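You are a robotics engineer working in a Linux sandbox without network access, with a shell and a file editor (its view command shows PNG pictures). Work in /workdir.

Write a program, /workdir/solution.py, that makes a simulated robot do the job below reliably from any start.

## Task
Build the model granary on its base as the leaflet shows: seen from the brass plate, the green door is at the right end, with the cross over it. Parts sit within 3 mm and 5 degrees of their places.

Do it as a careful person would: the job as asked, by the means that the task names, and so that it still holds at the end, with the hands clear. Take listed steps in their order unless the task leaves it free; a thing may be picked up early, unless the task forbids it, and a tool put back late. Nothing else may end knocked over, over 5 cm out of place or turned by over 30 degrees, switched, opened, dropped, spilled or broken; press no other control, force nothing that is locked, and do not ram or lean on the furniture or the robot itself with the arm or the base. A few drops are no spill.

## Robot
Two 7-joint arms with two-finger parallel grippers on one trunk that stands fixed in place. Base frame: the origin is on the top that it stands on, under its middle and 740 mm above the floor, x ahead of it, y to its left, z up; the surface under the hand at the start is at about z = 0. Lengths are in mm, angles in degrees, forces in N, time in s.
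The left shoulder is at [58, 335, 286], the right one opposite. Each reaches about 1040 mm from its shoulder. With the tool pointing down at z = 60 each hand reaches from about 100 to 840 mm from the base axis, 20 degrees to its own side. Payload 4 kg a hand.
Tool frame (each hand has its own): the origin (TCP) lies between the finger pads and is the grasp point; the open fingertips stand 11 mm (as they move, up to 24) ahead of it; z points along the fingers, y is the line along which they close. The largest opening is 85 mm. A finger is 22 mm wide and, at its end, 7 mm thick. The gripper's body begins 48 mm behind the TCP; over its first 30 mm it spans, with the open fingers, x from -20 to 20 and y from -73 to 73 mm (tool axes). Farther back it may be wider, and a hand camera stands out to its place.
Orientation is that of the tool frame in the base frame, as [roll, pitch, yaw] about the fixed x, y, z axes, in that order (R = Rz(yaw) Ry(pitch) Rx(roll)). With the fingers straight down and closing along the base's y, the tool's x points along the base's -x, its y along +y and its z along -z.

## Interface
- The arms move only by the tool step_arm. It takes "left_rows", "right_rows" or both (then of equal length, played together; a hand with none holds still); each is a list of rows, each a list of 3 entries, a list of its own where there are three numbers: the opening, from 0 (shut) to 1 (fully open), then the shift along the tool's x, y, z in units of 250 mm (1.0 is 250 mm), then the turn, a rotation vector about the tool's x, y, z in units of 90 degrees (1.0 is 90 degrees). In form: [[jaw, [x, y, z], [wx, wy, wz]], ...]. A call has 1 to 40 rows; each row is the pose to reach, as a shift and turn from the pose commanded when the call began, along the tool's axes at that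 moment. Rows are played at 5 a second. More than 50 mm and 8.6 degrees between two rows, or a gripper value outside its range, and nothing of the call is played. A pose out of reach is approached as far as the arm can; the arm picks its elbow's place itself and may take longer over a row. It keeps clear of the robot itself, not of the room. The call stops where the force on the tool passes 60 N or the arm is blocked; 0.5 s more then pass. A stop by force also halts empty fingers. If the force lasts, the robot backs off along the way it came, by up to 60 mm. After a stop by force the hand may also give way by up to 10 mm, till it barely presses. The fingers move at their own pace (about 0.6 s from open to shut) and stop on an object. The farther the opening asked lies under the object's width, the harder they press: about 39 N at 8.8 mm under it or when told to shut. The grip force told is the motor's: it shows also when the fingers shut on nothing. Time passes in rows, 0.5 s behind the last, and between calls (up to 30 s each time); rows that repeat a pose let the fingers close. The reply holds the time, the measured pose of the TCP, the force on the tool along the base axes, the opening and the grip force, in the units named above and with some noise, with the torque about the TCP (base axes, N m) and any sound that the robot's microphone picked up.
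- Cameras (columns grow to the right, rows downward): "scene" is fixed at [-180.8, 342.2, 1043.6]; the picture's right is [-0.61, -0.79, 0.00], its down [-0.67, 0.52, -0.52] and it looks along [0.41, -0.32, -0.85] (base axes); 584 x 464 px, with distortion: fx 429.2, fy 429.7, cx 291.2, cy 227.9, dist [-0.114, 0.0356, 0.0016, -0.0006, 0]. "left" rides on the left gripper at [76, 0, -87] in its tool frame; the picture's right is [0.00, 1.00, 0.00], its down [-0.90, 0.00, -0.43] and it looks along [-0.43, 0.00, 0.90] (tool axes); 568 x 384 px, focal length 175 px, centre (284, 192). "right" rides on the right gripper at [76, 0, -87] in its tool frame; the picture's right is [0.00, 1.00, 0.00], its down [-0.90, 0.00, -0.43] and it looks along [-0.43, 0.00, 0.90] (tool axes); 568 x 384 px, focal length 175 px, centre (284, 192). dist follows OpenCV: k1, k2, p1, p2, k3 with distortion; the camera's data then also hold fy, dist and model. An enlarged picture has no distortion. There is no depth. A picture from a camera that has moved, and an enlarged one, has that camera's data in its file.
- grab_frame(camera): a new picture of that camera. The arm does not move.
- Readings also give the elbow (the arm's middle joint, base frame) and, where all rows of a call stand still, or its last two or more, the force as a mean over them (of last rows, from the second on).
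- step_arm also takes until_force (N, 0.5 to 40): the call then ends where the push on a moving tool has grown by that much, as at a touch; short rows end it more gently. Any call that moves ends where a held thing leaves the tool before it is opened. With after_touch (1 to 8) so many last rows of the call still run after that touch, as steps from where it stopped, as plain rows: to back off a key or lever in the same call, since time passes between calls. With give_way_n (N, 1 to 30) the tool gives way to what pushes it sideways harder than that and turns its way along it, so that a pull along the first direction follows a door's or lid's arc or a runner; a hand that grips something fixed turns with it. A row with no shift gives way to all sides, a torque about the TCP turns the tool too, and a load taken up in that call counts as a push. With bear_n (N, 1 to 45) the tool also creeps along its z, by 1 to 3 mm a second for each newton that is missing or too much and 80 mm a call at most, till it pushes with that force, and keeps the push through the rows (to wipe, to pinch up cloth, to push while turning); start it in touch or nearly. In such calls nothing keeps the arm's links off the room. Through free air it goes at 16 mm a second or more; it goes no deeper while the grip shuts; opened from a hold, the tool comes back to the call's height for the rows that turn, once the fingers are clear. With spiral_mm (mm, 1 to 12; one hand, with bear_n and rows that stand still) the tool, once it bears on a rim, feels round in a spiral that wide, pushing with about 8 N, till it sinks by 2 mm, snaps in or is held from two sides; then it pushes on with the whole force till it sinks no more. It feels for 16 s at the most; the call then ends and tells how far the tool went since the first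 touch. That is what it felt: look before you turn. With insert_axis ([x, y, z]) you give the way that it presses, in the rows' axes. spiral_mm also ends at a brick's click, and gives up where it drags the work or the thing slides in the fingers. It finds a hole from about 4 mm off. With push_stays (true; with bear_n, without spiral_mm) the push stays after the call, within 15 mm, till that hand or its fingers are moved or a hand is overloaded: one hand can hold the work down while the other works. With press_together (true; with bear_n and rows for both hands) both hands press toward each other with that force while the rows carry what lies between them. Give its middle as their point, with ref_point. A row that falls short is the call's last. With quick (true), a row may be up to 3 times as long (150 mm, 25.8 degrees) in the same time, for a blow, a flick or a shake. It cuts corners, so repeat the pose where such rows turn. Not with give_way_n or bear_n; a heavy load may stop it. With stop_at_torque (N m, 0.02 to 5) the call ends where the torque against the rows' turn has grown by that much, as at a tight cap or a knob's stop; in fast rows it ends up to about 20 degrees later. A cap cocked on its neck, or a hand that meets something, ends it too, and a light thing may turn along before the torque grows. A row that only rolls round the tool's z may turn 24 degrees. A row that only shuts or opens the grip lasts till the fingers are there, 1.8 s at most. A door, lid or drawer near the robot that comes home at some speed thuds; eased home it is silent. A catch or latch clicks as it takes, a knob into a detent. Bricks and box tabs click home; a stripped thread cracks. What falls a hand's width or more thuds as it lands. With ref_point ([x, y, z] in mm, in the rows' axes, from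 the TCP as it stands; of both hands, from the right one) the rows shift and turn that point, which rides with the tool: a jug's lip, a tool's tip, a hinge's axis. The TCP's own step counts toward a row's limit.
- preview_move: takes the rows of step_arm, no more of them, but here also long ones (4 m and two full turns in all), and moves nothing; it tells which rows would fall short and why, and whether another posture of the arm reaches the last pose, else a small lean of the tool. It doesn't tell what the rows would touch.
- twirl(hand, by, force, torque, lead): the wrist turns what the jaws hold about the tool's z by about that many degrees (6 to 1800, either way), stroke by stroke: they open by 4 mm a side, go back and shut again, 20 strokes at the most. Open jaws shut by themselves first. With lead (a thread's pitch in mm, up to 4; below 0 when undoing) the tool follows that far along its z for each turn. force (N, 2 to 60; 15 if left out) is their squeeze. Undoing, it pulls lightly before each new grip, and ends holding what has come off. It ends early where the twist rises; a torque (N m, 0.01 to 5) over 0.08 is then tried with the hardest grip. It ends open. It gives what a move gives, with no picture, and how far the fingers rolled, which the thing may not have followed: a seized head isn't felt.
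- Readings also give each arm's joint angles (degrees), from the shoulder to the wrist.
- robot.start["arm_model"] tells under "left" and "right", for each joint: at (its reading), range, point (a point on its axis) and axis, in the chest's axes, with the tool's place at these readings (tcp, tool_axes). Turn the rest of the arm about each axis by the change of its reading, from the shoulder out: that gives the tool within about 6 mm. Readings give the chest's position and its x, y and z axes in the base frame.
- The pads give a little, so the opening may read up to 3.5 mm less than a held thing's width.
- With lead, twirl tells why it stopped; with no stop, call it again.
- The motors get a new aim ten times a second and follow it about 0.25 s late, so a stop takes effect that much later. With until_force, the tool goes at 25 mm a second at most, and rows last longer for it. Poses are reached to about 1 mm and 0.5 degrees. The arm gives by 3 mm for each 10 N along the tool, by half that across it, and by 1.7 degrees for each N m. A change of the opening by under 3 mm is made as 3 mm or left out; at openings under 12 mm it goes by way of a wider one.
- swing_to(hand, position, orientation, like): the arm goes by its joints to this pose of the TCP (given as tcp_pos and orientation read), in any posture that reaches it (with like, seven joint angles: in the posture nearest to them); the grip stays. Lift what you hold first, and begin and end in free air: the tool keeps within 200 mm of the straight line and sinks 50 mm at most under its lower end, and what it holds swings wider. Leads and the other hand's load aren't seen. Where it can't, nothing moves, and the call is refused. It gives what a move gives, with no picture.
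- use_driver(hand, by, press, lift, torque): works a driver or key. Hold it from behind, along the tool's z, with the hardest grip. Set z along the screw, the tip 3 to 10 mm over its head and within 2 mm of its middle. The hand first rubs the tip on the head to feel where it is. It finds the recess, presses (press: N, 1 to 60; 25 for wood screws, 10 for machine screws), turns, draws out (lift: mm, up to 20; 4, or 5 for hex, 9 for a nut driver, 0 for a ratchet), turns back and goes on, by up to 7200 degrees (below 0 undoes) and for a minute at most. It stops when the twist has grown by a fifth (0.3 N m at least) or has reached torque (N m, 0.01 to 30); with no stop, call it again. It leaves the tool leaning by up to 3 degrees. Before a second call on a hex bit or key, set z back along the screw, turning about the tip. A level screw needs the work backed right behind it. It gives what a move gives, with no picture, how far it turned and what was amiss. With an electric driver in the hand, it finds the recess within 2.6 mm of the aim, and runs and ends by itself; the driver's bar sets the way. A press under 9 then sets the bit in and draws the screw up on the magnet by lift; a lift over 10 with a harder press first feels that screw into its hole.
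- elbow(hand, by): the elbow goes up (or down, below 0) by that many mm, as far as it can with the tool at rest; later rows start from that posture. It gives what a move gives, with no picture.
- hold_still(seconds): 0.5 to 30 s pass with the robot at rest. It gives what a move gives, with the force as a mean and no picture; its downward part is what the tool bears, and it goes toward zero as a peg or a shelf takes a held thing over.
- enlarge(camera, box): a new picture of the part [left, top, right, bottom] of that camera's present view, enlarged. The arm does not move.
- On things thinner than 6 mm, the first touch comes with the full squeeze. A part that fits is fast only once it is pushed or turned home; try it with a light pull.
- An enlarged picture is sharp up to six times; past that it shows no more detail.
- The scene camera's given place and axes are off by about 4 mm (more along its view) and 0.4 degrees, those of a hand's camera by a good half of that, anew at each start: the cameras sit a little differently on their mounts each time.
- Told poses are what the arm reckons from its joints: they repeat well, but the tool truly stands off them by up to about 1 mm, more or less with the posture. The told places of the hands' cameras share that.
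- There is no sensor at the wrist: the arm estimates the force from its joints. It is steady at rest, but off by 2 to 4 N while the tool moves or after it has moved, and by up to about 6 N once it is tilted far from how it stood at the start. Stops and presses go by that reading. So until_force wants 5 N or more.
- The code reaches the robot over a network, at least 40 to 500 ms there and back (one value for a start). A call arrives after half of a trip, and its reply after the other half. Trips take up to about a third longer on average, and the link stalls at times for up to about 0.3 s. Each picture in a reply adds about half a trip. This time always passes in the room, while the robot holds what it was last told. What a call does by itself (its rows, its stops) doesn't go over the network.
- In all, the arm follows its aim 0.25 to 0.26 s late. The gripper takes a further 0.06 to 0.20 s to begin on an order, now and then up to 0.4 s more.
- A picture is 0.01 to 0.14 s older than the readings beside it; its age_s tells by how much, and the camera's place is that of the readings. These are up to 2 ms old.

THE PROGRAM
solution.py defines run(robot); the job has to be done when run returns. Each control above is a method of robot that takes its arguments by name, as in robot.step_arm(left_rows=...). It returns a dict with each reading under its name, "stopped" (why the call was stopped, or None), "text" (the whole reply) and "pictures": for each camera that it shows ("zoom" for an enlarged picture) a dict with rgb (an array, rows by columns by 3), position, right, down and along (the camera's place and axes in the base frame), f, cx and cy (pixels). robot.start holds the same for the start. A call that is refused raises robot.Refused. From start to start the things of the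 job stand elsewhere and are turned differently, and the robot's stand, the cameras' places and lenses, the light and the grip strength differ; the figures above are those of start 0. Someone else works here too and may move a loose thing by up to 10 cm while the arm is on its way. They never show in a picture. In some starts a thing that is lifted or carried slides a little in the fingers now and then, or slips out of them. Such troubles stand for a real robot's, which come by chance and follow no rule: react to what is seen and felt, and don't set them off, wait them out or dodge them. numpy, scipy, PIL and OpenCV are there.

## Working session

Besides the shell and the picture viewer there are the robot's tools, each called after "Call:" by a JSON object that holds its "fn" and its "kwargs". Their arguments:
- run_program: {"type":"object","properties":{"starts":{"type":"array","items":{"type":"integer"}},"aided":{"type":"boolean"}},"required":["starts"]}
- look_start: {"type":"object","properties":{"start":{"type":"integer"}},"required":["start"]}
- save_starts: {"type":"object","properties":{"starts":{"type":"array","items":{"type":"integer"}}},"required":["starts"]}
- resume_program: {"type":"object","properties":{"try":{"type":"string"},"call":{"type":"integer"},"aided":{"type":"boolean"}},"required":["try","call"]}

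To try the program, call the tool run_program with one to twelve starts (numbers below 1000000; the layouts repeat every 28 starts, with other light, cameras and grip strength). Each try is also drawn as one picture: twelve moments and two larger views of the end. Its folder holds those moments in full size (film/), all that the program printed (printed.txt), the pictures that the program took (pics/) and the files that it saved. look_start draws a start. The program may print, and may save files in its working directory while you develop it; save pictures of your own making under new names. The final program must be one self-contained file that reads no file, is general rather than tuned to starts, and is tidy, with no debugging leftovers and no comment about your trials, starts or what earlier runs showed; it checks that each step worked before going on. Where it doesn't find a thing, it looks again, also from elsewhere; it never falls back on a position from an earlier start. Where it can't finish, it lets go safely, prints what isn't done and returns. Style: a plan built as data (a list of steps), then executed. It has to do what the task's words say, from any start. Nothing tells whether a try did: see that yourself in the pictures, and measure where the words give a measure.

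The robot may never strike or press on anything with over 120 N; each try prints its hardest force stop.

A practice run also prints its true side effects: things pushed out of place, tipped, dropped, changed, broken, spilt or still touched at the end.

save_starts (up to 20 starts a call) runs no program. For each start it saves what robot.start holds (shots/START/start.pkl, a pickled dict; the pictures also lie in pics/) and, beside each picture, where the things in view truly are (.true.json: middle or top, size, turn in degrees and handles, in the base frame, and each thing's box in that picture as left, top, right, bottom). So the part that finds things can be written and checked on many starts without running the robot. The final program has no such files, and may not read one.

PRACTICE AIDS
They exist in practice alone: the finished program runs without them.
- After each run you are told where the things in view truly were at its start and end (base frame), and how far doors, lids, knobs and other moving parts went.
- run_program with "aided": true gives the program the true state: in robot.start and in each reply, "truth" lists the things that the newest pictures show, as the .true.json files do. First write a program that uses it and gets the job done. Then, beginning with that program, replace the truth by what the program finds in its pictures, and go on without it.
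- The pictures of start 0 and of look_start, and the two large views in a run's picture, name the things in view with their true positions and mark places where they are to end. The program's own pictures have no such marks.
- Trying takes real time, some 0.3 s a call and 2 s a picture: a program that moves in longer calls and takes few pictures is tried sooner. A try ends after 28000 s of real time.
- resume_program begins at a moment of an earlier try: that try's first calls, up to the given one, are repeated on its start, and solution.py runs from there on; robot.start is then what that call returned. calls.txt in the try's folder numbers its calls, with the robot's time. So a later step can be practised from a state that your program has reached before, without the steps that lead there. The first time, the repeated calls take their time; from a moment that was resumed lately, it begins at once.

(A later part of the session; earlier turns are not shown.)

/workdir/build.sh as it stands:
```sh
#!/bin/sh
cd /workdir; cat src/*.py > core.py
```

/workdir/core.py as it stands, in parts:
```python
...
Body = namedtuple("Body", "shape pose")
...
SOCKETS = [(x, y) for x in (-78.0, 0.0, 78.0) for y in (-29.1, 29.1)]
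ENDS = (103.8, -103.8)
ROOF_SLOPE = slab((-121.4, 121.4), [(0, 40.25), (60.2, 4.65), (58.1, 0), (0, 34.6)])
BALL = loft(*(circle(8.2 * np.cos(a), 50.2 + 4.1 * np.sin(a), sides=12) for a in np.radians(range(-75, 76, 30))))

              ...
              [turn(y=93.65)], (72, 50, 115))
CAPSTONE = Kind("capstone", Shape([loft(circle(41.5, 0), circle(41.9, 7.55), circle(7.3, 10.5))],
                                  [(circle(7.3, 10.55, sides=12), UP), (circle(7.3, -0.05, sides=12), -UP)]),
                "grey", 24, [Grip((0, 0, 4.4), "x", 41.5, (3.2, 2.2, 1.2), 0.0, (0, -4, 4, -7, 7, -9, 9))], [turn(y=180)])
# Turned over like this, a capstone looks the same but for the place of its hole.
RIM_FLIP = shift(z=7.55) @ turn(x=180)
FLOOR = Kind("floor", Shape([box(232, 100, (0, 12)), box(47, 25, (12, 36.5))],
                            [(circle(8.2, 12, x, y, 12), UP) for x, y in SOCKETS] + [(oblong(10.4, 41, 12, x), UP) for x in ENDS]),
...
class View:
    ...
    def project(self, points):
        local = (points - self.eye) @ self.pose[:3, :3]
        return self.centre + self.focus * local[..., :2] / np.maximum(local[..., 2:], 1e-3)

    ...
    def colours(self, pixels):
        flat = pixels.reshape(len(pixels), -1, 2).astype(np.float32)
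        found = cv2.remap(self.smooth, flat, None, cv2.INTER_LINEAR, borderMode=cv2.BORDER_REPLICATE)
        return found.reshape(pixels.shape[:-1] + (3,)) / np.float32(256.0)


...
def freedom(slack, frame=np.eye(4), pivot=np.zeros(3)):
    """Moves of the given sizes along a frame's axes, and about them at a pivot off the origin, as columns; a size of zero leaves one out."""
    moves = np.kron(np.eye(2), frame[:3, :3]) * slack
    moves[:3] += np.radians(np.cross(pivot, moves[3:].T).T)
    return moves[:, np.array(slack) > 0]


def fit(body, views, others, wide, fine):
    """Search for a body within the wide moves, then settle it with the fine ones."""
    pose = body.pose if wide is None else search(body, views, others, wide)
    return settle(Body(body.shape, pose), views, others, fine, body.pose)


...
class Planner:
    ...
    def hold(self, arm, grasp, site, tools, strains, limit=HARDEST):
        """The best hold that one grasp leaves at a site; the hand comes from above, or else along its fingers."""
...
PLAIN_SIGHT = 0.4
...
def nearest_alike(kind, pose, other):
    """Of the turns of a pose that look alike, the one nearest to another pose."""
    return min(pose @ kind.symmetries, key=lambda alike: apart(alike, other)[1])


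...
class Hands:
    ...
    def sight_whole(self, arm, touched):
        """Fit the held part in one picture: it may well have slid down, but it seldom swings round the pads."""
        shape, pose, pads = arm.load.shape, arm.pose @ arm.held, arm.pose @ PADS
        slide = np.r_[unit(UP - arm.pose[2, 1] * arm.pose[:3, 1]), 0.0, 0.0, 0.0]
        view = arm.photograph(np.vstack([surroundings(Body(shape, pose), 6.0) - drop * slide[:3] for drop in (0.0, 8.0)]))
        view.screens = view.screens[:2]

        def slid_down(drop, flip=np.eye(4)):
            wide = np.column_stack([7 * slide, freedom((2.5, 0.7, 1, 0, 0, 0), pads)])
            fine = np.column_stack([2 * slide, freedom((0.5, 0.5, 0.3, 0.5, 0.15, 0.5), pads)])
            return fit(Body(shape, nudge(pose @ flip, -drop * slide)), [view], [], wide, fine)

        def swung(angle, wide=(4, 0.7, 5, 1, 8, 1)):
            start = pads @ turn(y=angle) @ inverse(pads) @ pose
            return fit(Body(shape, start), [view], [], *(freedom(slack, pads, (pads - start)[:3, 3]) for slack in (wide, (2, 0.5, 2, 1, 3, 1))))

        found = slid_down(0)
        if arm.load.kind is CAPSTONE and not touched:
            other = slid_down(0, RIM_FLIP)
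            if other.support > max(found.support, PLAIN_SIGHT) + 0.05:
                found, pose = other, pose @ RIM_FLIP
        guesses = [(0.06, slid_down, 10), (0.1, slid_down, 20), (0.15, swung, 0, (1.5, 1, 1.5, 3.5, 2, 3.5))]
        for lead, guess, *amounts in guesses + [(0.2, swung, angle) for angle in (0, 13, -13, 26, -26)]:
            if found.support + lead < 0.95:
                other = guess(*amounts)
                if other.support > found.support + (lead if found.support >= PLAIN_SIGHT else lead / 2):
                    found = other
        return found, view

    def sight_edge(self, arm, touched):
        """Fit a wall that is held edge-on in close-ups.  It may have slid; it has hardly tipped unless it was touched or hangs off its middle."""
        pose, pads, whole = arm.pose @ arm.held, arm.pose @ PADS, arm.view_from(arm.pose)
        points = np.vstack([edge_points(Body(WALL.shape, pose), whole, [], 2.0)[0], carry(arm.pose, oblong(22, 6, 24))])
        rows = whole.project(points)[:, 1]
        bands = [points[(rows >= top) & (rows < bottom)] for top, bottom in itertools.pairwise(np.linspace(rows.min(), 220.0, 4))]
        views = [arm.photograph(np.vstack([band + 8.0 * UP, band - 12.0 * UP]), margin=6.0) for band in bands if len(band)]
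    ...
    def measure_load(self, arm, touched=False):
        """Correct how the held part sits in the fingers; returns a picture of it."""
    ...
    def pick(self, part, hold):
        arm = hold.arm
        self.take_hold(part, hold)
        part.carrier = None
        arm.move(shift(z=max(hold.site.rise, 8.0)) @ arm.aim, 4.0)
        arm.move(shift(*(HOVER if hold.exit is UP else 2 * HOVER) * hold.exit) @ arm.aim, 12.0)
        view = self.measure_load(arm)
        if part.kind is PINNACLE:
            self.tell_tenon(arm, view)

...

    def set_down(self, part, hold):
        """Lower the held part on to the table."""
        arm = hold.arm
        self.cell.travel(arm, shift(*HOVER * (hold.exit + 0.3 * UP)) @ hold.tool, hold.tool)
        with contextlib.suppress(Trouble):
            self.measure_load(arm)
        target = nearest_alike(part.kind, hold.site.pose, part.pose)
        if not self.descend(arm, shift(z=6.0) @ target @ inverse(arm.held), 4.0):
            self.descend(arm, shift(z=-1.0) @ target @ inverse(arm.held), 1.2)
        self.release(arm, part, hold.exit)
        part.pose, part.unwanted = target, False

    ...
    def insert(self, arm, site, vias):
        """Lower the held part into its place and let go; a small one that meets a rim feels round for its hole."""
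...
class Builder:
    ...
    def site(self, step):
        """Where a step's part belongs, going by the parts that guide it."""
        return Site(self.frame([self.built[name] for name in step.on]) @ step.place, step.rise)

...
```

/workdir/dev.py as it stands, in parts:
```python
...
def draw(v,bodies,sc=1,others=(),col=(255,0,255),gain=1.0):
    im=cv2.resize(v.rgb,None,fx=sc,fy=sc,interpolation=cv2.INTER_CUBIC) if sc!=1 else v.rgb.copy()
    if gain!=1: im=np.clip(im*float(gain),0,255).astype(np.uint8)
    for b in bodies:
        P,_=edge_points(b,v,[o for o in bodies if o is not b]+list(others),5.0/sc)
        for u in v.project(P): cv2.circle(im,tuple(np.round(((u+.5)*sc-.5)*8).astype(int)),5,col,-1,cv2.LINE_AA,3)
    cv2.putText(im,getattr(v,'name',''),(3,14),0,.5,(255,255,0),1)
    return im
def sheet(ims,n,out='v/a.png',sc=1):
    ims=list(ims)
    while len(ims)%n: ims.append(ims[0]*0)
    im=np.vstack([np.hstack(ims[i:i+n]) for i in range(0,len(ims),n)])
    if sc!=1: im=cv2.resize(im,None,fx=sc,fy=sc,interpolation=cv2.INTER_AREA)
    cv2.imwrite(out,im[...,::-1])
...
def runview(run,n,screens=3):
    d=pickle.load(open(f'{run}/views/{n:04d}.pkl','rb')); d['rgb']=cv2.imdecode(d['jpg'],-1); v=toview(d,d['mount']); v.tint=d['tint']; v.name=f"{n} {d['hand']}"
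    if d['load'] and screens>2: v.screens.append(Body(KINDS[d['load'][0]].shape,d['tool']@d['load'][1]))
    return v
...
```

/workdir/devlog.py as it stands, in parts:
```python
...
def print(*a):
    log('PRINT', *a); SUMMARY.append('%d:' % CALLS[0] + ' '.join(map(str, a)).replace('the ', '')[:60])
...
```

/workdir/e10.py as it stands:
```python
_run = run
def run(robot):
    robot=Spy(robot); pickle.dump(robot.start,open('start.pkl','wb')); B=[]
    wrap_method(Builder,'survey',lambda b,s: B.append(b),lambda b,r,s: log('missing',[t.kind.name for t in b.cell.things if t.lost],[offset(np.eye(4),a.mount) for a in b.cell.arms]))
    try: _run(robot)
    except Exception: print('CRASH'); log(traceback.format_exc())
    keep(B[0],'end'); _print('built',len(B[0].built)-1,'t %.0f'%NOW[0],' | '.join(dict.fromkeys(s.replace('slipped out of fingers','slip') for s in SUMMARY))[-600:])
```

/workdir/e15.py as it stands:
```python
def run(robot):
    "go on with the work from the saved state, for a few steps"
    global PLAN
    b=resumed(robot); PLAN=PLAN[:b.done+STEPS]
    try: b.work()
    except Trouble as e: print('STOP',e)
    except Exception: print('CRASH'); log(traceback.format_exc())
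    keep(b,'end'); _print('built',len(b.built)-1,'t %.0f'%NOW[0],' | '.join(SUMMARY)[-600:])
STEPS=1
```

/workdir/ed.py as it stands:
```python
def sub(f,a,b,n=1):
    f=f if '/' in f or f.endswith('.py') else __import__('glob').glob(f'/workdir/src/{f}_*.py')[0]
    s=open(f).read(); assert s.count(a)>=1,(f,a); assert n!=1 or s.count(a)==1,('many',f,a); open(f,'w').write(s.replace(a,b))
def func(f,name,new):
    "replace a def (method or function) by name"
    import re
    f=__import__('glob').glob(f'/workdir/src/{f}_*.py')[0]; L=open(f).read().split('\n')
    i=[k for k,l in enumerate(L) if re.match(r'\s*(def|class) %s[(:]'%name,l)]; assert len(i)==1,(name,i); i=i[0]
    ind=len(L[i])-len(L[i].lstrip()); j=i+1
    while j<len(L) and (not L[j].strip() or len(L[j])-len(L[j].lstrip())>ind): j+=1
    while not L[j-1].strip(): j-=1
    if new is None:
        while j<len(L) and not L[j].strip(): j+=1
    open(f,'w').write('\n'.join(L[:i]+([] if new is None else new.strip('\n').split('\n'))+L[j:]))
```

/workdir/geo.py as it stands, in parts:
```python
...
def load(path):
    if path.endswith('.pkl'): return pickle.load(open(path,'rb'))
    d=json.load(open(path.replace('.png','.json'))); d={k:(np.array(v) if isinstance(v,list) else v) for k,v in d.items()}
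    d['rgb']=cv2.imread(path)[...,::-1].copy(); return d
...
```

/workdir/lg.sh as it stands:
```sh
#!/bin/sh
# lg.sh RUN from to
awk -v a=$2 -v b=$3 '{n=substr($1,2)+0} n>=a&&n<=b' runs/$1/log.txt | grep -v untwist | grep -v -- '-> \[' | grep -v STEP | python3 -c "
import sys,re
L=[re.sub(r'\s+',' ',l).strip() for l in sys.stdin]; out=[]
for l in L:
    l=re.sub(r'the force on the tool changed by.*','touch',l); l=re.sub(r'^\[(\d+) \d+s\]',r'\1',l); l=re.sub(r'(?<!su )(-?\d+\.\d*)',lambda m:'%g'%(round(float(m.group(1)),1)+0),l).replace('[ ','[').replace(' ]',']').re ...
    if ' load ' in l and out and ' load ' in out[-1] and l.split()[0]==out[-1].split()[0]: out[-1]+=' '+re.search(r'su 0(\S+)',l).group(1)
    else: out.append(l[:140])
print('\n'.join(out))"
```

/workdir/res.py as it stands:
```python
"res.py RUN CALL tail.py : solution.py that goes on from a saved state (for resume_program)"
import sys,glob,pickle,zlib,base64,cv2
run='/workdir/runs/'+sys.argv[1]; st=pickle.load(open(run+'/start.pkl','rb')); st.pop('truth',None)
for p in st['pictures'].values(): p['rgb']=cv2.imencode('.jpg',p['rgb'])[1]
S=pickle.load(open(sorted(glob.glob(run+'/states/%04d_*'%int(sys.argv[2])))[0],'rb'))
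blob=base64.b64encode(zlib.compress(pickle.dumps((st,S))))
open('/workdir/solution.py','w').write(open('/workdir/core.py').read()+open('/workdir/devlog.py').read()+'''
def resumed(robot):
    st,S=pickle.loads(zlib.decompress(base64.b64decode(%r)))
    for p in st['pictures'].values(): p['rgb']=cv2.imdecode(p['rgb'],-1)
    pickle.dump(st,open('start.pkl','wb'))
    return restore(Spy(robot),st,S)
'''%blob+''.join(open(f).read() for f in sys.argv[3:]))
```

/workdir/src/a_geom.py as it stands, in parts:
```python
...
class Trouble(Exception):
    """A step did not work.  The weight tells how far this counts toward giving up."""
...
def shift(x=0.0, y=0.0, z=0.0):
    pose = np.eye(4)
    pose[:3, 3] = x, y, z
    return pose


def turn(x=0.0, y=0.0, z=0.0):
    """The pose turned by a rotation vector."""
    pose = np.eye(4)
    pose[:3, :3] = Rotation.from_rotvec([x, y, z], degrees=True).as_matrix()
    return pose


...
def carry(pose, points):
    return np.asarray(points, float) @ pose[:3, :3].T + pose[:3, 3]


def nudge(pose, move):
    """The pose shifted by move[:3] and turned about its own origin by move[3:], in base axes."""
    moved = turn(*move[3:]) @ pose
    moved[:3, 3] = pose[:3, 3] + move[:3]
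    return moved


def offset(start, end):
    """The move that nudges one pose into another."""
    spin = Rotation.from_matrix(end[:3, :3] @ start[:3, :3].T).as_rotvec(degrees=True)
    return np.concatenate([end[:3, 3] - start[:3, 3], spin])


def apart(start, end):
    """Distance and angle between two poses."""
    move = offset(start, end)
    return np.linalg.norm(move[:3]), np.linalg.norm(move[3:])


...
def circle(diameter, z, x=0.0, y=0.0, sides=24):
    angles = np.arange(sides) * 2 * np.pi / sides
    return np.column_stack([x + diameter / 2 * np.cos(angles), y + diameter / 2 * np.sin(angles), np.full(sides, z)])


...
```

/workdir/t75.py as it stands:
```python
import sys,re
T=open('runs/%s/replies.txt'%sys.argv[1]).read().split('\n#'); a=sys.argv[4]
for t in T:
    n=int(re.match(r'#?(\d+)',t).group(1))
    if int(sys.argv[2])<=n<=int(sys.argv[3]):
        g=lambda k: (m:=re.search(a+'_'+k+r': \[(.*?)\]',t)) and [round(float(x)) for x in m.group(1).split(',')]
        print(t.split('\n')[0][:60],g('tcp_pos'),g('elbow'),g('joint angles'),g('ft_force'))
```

Call:
{"fn": "resume_program", "kwargs": {"try": "036_start78", "call": 602, "aided": true}}

```text
start 78: the program ran to its end; ended at 1207 s after 252 calls; force stops 0; side effects: none; picture: runs/039_start78/film.png
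truly, at the start (base frame, mm): granary base middle [469.0, -212.0, 11.0], turned -24.0 degrees; granary pillar middle [317.0, -54.0, 39.0], turned -75.0 degrees; pillar capstone middle [76.0, -218.0, 6.0], turned 158.0 degrees; granary pillar middle [130.0, 175.0, 39.0], turned -156.0 degrees; pillar capstone middle [182.0, -293.0, 6.0], turned -82.0 degrees; granary pillar middle [158.0, 114.0, 39.0], turned 136.0 degrees; granary pillar middle [115.0, 47.0, 39.0], turned 71.0 degrees; pillar capstone middle [137.0, -155.0, 6.0], turned -98.0 degrees; granary pillar middle [521.0, -91.0, 39.0], turned 126.0 degrees; pillar capstone middle [251.0, 10.0, 6.0], turned 40.0 degrees; granary pillar middle [312.0, -313.0, 39.0], turned -24.0 degrees; pillar capstone middle [100.0, -21.0, 6.0], turned -168.0 degrees; granary floor middle [642.0, -449.0, 19.0], turned 23.0 degrees; door gable middle [737.0, -246.0, 59.0], turned 149.0 degrees; plain gable middle [785.0, -275.0, 59.0], turned -31.0 degrees; roof cross middle [516.0, -32.0, 30.0], turned -159.0 degrees
truly, at the end (base frame, mm): granary base middle [469.0, -212.0, 11.0], turned -24.0 degrees; granary pillar middle [457.0, -237.0, 50.0], turned -114.0 degrees; granary pillar middle [528.0, -270.0, 50.0], turned -114.0 degrees; granary pillar middle [410.0, -153.0, 50.0], turned 66.0 degrees; pillar capstone middle [410.0, -153.0, 73.0], turned 166.0 degrees; granary pillar middle [385.0, -206.0, 50.0], turned -24.0 degrees; pillar capstone middle [527.0, -270.0, 73.0], turned -161.0 degrees; granary floor middle [469.0, -211.0, 97.0], turned -24.0 degrees; door gable middle [564.0, -254.0, 133.0], turned -24.0 degrees; plain gable middle [375.0, -168.0, 133.0], turned 156.0 degrees; roof cross middle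 [564.0, -254.0, 227.0], turned -25.0 degrees; roof pinnacle middle [374.0, -167.0, 224.0], turned 156.0 degrees; slatted wall middle [453.0, -245.0, 124.0], turned 156.0 degrees; slatted wall middle [484.0, -176.0, 124.0], turned -25.0 degrees; granary roof middle [469.0, -211.0, 178.0], turned -24.0 degrees; pillar rack middle [230.0, -95.0, 9.0], turned -31.0 degrees
built 20 t 1207
```

```bash
cd /workdir && python3 res.py 036_start80 483 e15.py
```

```text
(no output)
```

Call:
{"fn": "resume_program", "kwargs": {"try": "036_start80", "call": 483, "aided": true}}

```text
start 80: the program ran to its end; ended at 868 s after 44 calls; force stops 0; side effects: none; picture: runs/040_start80/film.png
truly, at the start (base frame, mm): granary base middle [579.0, 47.0, 11.0], turned -4.0 degrees; granary pillar middle [216.0, -56.0, 39.0], turned 104.0 degrees; pillar capstone middle [237.0, -221.0, 6.0], turned 138.0 degrees; granary pillar middle [89.0, -4.0, 39.0], turned -124.0 degrees; pillar capstone middle [243.0, 314.0, 6.0], turned -23.0 degrees; granary pillar middle [492.0, -127.0, 39.0], turned 28.0 degrees; pillar capstone middle [103.0, -165.0, 6.0], turned -155.0 degrees; granary pillar middle [549.0, -75.0, 39.0], turned -163.0 degrees; pillar capstone middle [388.0, -145.0, 6.0], turned 69.0 degrees; granary pillar middle [370.0, -208.0, 39.0], turned 45.0 degrees; pillar capstone middle [197.0, 11.0, 6.0], turned -131.0 degrees; granary pillar middle [510.0, 166.0, 39.0], turned -113.0 degrees; pillar capstone middle [355.0, 94.0, 6.0], turned -179.0 degrees; granary floor middle [775.0, -201.0, 19.0], turned 78.0 degrees; door gable middle [836.0, 84.0, 59.0], turned 177.0 degrees; plain gable middle [892.0, 80.0, 59.0], turned -3.0 degrees
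truly, at the end (base frame, mm): granary base middle [579.0, 47.0, 11.0], turned -4.0 degrees; granary pillar middle [655.0, 12.0, 51.0], turned -94.0 degrees; pillar capstone middle [237.0, -221.0, 6.0], turned 138.0 degrees; granary pillar middle [660.0, 70.0, 51.0], turned -4.0 degrees; pillar capstone middle [243.0, 314.0, 6.0], turned -23.0 degrees; granary pillar middle [578.0, 18.0, 51.0], turned 176.0 degrees; pillar capstone middle [103.0, -165.0, 6.0], turned -155.0 degrees; granary pillar middle [500.0, 24.0, 51.0], turned 176.0 degrees; pillar capstone middle [500.0, 23.0, 74.0], turned -14.0 degrees; granary pillar middle [582.0, 76.0, 51.0], turned 176.0 degrees; pillar capstone middle [197.0, 11.0, 6.0], turned -131.0 degrees; granary pillar middle [504.0, 82.0, 51.0], turned 86.0 degrees; pillar capstone middle [259.0, 96.0, 6.0], turned -177.0 degrees; granary floor middle [775.0, -201.0, 19.0], turned 78.0 degrees; door gable middle [818.0, 62.0, 59.0], turned 153.0 degrees; plain gable middle [868.0, 37.0, 59.0], turned -27.0 degrees
built 7 t 867
```

```bash
cd /workdir && ./lg.sh 040_start80 480 530; python3 t75.py 040_start80 483 530 right | grep -v "None None" | grep "right" | cut -c1-140 | head -20
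```

```text
483 hand_over capstone right [510.1 -136.3 328.6] [0.4 0.9 0.2] [-0.2 -1 -0.2]
489 pick capstone [517.4 -121.4 332.1] left cost 0 tilt 80 width 41.9 rise 0 exit [0.2 1 0.2]
498 fit#0 measure capstone [0.4 0.6 -0.4 -3.5 1.2 2.1] su 0.70 n 159
499 home_in err [0.5 -0.1 0.2 0.1 -0.2 0.1]
500 descend short 0 err [-0.5 -0.4 0 0.2 -0.2 0] F [1 2.6 -0.7]
501 jaw 31.9 -> 40.5 31N F [2 2.5 -0.1]
504 fit#1 load capstone [-0.6 0.1 0.2 0 0 0.1] su 0.31 n 113 .38 .23 .16 .41 .38 .33 .31 .20 .34
516 fit#11 measure pillar [-0.4 -1.3 0 0 0 -0.2] su 0.80 n 112
517 fit#12 load capstone [0.3 0.4 -0.2 0 0 0] su 0.47 n 121 .51 .46 .08 .48 .48 .32 .35 .17 .33
518 home_in err [0.1 0 0.1 0.2 -0.2 0.2]
519 descend short 0 err [0.4 -0.1 0.6 0.2 -0.2 0.2] F [-0.5 1.7 -1.3]
520 fit#22 load capstone [0 -0.1 -0.8 0 0 0] su 0.51 n 121 .48 .06 .51 .51 .47 .41 .21 .22
521 descend short 0 err [0.5 -0.1 3.1 0.3 0 0.2] F [-2.2 1.7 3]
527 fit#31 measure capstone [-0.1 -0.6 0.3 0.2 0.1 0] su 0.61 n 203
527 fit#32 measure capstone [0.3 -0.2 2.5 0.5 0.4 0] su 0.56 n 203
527 placed capstone 1 off [0.5 -0.6 0 0 0 0.2] in base [-77.5 -30.2 68]
485 step_arm {'right_rows': 12} time: 794.8 [403, -143, 329] [156, -305, 695] [18, 14, -8, 87, -5, 82, -16] [0, 1, 0]
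486 step_arm {'right_rows': 12} time: 798.1 [435, -139, 328] [114, -330, 703] [5, 7, 2, 104, -36, 65, -40] [1, 3, 0]
487 step_arm {'right_rows': 12} time: 801.5 [467, -137, 329] [167, -347, 692] [-6, 15, 7, 120, -74, 70, -53] [0, 3, 0]
488 step_arm {'right_rows': 12} time: 804.7 [500, -137, 329] [305, -401, 621] [-15, 37, 2, 126, -95, 92, -77] [-2, 3, -2]
489 step_arm {'right_rows': 4} time: 806.3 [510, -136, 329] [348, -422, 578] [-17, 46, -3, 126, -98, 98, -87] [-1, 2, -2]
502 step_arm {'right_rows': 1} time: 826.8 [510, -137, 329] [349, -423, 578] [-17, 46, -3, 125, -98, 98, -87] [-1, 2, -3]
503 step_arm {'right_rows': 3} time: 828.2 [500, -163, 323] [347, -441, 573] [-20, 47, -1, 126, -94, 100, -86] [0, 4, -2]
506 step_arm {'right_rows': 12} time: 833.4 [476, -372, 350] [149, -400, 691] [-35, 15, 19, 127, -78, 83, -56] [2, 3, 0]
507 step_arm {'right_rows': 12} time: 836.6 [339, -547, 350] [28, -311, 705] [-40, -6, 26, 114, -36, 65, -33] [0, 1, 0]
508 step_arm {'right_rows': 12} time: 839.8 [159, -602, 350] [35, -316, 706] [-41, -4, 28, 102, 2, 82, -2] [0, 1, 1]
```

```bash
cd /workdir && export OMP_NUM_THREADS=1 && cat > t86.py <<'EOF'
"capstone side tests on recorded in-hand views"
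from dev import *
import sys
D=[]
def toward(p,v): return p if (v.eye-p[:3,3])@p[:3,2]>0 else p@RIM_FLIP
for g in sys.argv[1:]:
  for run in sorted(glob.glob('runs/'+g)):
    F=pickle.load(open(f'{run}/fits.pkl','rb')); last=None; k=0
    for i,f in enumerate(F):
        if f['who']=='measure' and f['kind']=='capstone': k=0
        if f['kind']!='capstone' or f['who']!='slid_down' or f['views']==last: continue
        last=f['views']; k+=1
        if k>2: continue
        v=runview(run,f['views'][0],2); best=max([x for x in F[i:i+11] if x['views']==last],key=lambda x:x['support']+.06*(x is f)); p=toward(best['pose'],v)
        s=[fit(Body(CAPSTONE.shape,q),[v],[],freedom((2,2,2,4,4,4)),freedom((2,2,2,3,3,3))) for q in (p,p@RIM_FLIP)]
        sh=[v.colours(v.project(carry(p,circle(6.0,z,sides=24)))[None]).mean() for z in (10.5,7.55)]
        D.append((s[0].support-s[1].support,s[0].support,s[1].support,np.log(sh[1]/sh[0]),run[5:],i))
D.sort()
for d in D[:12]: print('%.2f %.2f %.2f  %.2f %s %d'%d)
print(); D.sort(key=lambda d:d[3])
for d in D[:12]: print('%.2f %.2f %.2f  %.2f %s %d'%d)
print(len(D),np.percentile([d[0] for d in D],[10,50,90]),np.percentile([d[3] for d in D],[10,50,90]))
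EOF
python3 t86.py '040*' '036*' '035*'
```

```text
-0.14 0.50 0.64  -0.50 040_start80 1
-0.11 0.49 0.60  -0.45 036_start80 133
-0.11 0.51 0.61  -1.28 035_start50 308
-0.09 0.45 0.54  -1.01 036_start80 152
-0.08 0.50 0.58  -0.08 036_start80 142
-0.07 0.49 0.56  -0.29 040_start80 12
-0.07 0.51 0.58  -1.15 035_start47 102
-0.03 0.64 0.67  0.80 035_start50 318
0.02 0.54 0.52  0.92 035_start47 168
0.04 0.53 0.49  1.60 035_start50 236
0.04 0.67 0.64  1.54 036_start78 208
0.04 0.66 0.62  1.50 036_start78 239

-0.11 0.51 0.61  -1.28 035_start50 308
-0.07 0.51 0.58  -1.15 035_start47 102
-0.09 0.45 0.54  -1.01 036_start80 152
-0.14 0.50 0.64  -0.50 040_start80 1
-0.11 0.49 0.60  -0.45 036_start80 133
-0.07 0.49 0.56  -0.29 040_start80 12
-0.08 0.50 0.58  -0.08 036_start80 142
0.44 0.86 0.42  0.08 035_start52 140
0.14 0.77 0.63  0.12 036_start82 225
0.13 0.75 0.62  0.13 035_start54 319
0.11 0.77 0.67  0.24 035_start46 180
0.06 0.58 0.52  0.31 035_start54 324
288 [0.08 0.17 0.22] [0.66 1.12 1.41]
```

```bash
cd /workdir && export OMP_NUM_THREADS=1 && cat > t87.py <<'EOF'
from dev import *
ims=[]
for run,i in (('035_start50',308),('035_start50',318),('035_start47',102)):
    run='runs/'+run; F=pickle.load(open(f'{run}/fits.pkl','rb')); f=F[i]; v=runview(run,f['views'][0],2)
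    best=max([x for x in F[i:i+11] if x['views']==f['views']],key=lambda x:x['support']+.06*(x is f))
    print(run,i,f['support'],best['support'],offset(f['prior'],best['pose']).round(1),f['prior'][2,2].round(2))
    ims+=[draw(v,[Body(CAPSTONE.shape,f['pose'])]),draw(v,[Body(CAPSTONE.shape,best['pose'])])]
sheet(ims[::2]+ims[1::2],3,sc=.75)
EOF
python3 t87.py
```

```text
runs/035_start50 308 0.5525068772344748 0.5525068772344748 [-0.4  0.1 -0.7  0.1  0.1  0. ] -1.0
runs/035_start50 318 0.45148930363389067 0.5776145712952473 [ 1.1 -1.8  3.4  1.8  1.1 -0.4] -0.45
runs/035_start47 102 0.5630024070216341 0.5630024070216341 [ 0.2  0.5  1.  -0.   0.  -0. ] -1.0
```

View /workdir/v/a.png

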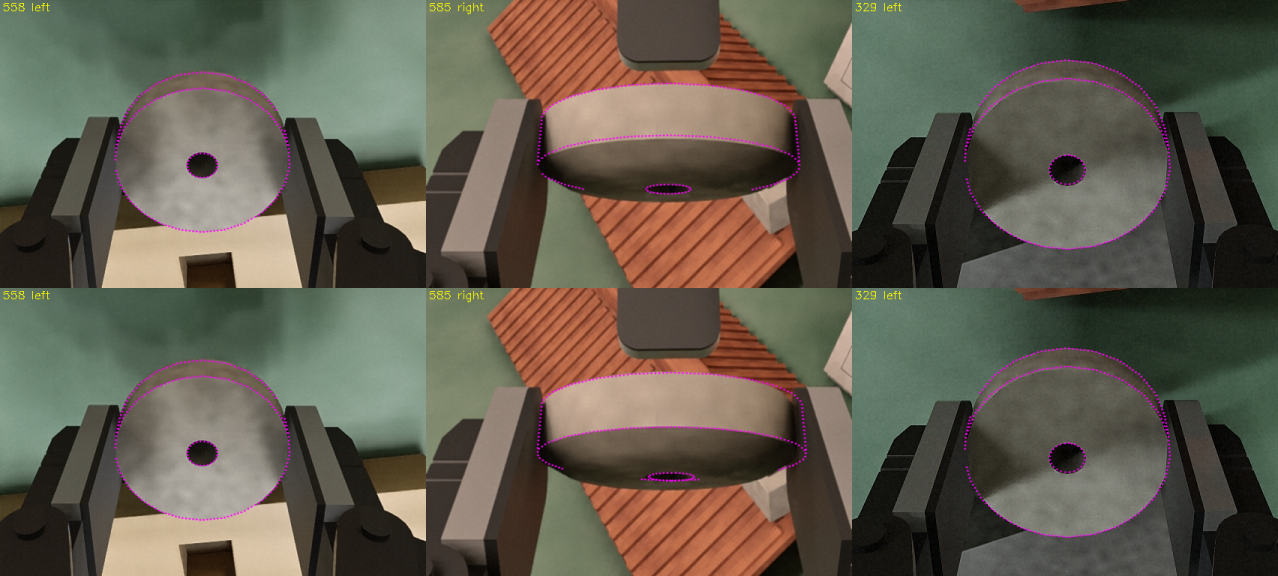

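```bash
cd /workdir && cat > /tmp/p.py <<'EOF'
import sys; sys.path.insert(0,'/workdir')
from ed import *
sub('k','''        def slid_down(drop, flip=np.eye(4)):
''','''        def slid_down(drop):
''')
sub('k','nudge(pose @ flip, -drop * slide))','nudge(pose, -drop * slide))')
sub('k','''        if arm.load.kind is CAPSTONE and not touched:
            other = slid_down(0, RIM_FLIP)
            if other.support > max(found.support, PLAIN_SIGHT) + 0.05:
                found, pose = other, pose @ RIM_FLIP
''','')
sub('k','''                    found = other
        return found, view
''','''                    found = other
        return self.tell_side(found, view) if arm.load.kind is CAPSTONE and not touched else found, view

    def tell_side(self, found, view):
        """A capstone's rim looks the same either way up: see on which side its hole fits better."""
        poses = found.pose, found.pose @ shift(z=RIM) @ turn(x=180.0)
        same, flipped = (fit(Body(CAPSTONE.shape, pose), [view], [], freedom((2, 2, 2, 4, 4, 4)), freedom((2, 2, 2, 3, 3, 3))) for pose in poses)
        return flipped if flipped.support > max(same.support, PLAIN_SIGHT) + 0.05 else found
''')
sub('c','''# Turned over like this, a capstone looks the same but for the place of its hole.
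RIM_FLIP = shift(z=7.55) @ turn(x=180)
''','')
sub('c','circle(41.9, 7.55)','circle(41.9, RIM)')
sub('c','ENDS = (103.8, -103.8)\n','ENDS = (103.8, -103.8)\nRIM = 7.55\n')
sub('k','''    def set_down(self, part, hold):''','''    def target(self, part, site):
        """The pose at a site for a part that is held over it; one that has turned in the fingers needs its move planned anew."""
        target = nearest_alike(part.kind, site.pose, part.pose)
        if apart(target, part.pose)[1] > 12.0:
            raise Trouble(f"the {part.kind.name} has turned in the fingers")
        return target

    def set_down(self, part, hold):''')
sub('k','target = nearest_alike(part.kind, hold.site.pose, part.pose)','target = self.target(part, hold.site)')
sub('k','''        self.measure_load(arm)
        target = nearest_alike(part.kind, site.pose, part.pose)
''','''        self.measure_load(arm)
        target = self.target(part, site)
''')
EOF
python3 /tmp/p.py && sh build.sh && export OMP_NUM_THREADS=1 && (timeout 550 python3 sim.py 22 26 10 23 > /tmp/s1.txt 2>&1 & timeout 550 python3 sim.py 24 27 13 20 > /tmp/s2.txt 2>&1; wait); cat /tmp/s1.txt /tmp/s2.txt
```

```text
22 74s rrt3/0s rrt2/0s rrt3/0s rrt4/1s rrt2/0s DOWN wal[ 651. -107.]
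26 72s cap:r4/10 rrt3/0s DOWN cro[ 486. -323.]lying rrt3/0s DOWN pin[ 486. -318.]
10 43s cap:r4/0
23 47s DOWN pil[169. -67.]lying rrt3/0s pil:r4/20 cap:r7/0
24 70s SLIDE[-19. -33. -24.] gab:l0/10 pil:l4/40x rrt2/0s DOWN doo[ 671. -131.] DOWN pla[ 596. -106.] pin:l8/20x
27 66s SLIDE[-38.   0. -24.] gab:l0/20 DOWN doo[610.  63.] DOWN pla[610.  63.] DOWN cro[685.  38.]
13 48s rrt2/0s pin:l5/0
20 55s DOWN pin[   5. -249.] rrt3/1s pil:r4/10 cap:r4/10 cap:r5/10 rrt3/1s rrt3/0s
```

```bash
cd /workdir && tar czf bak/041.tgz src && cat core.py devlog.py e10.py > solution.py
```

```text
(no output)
```

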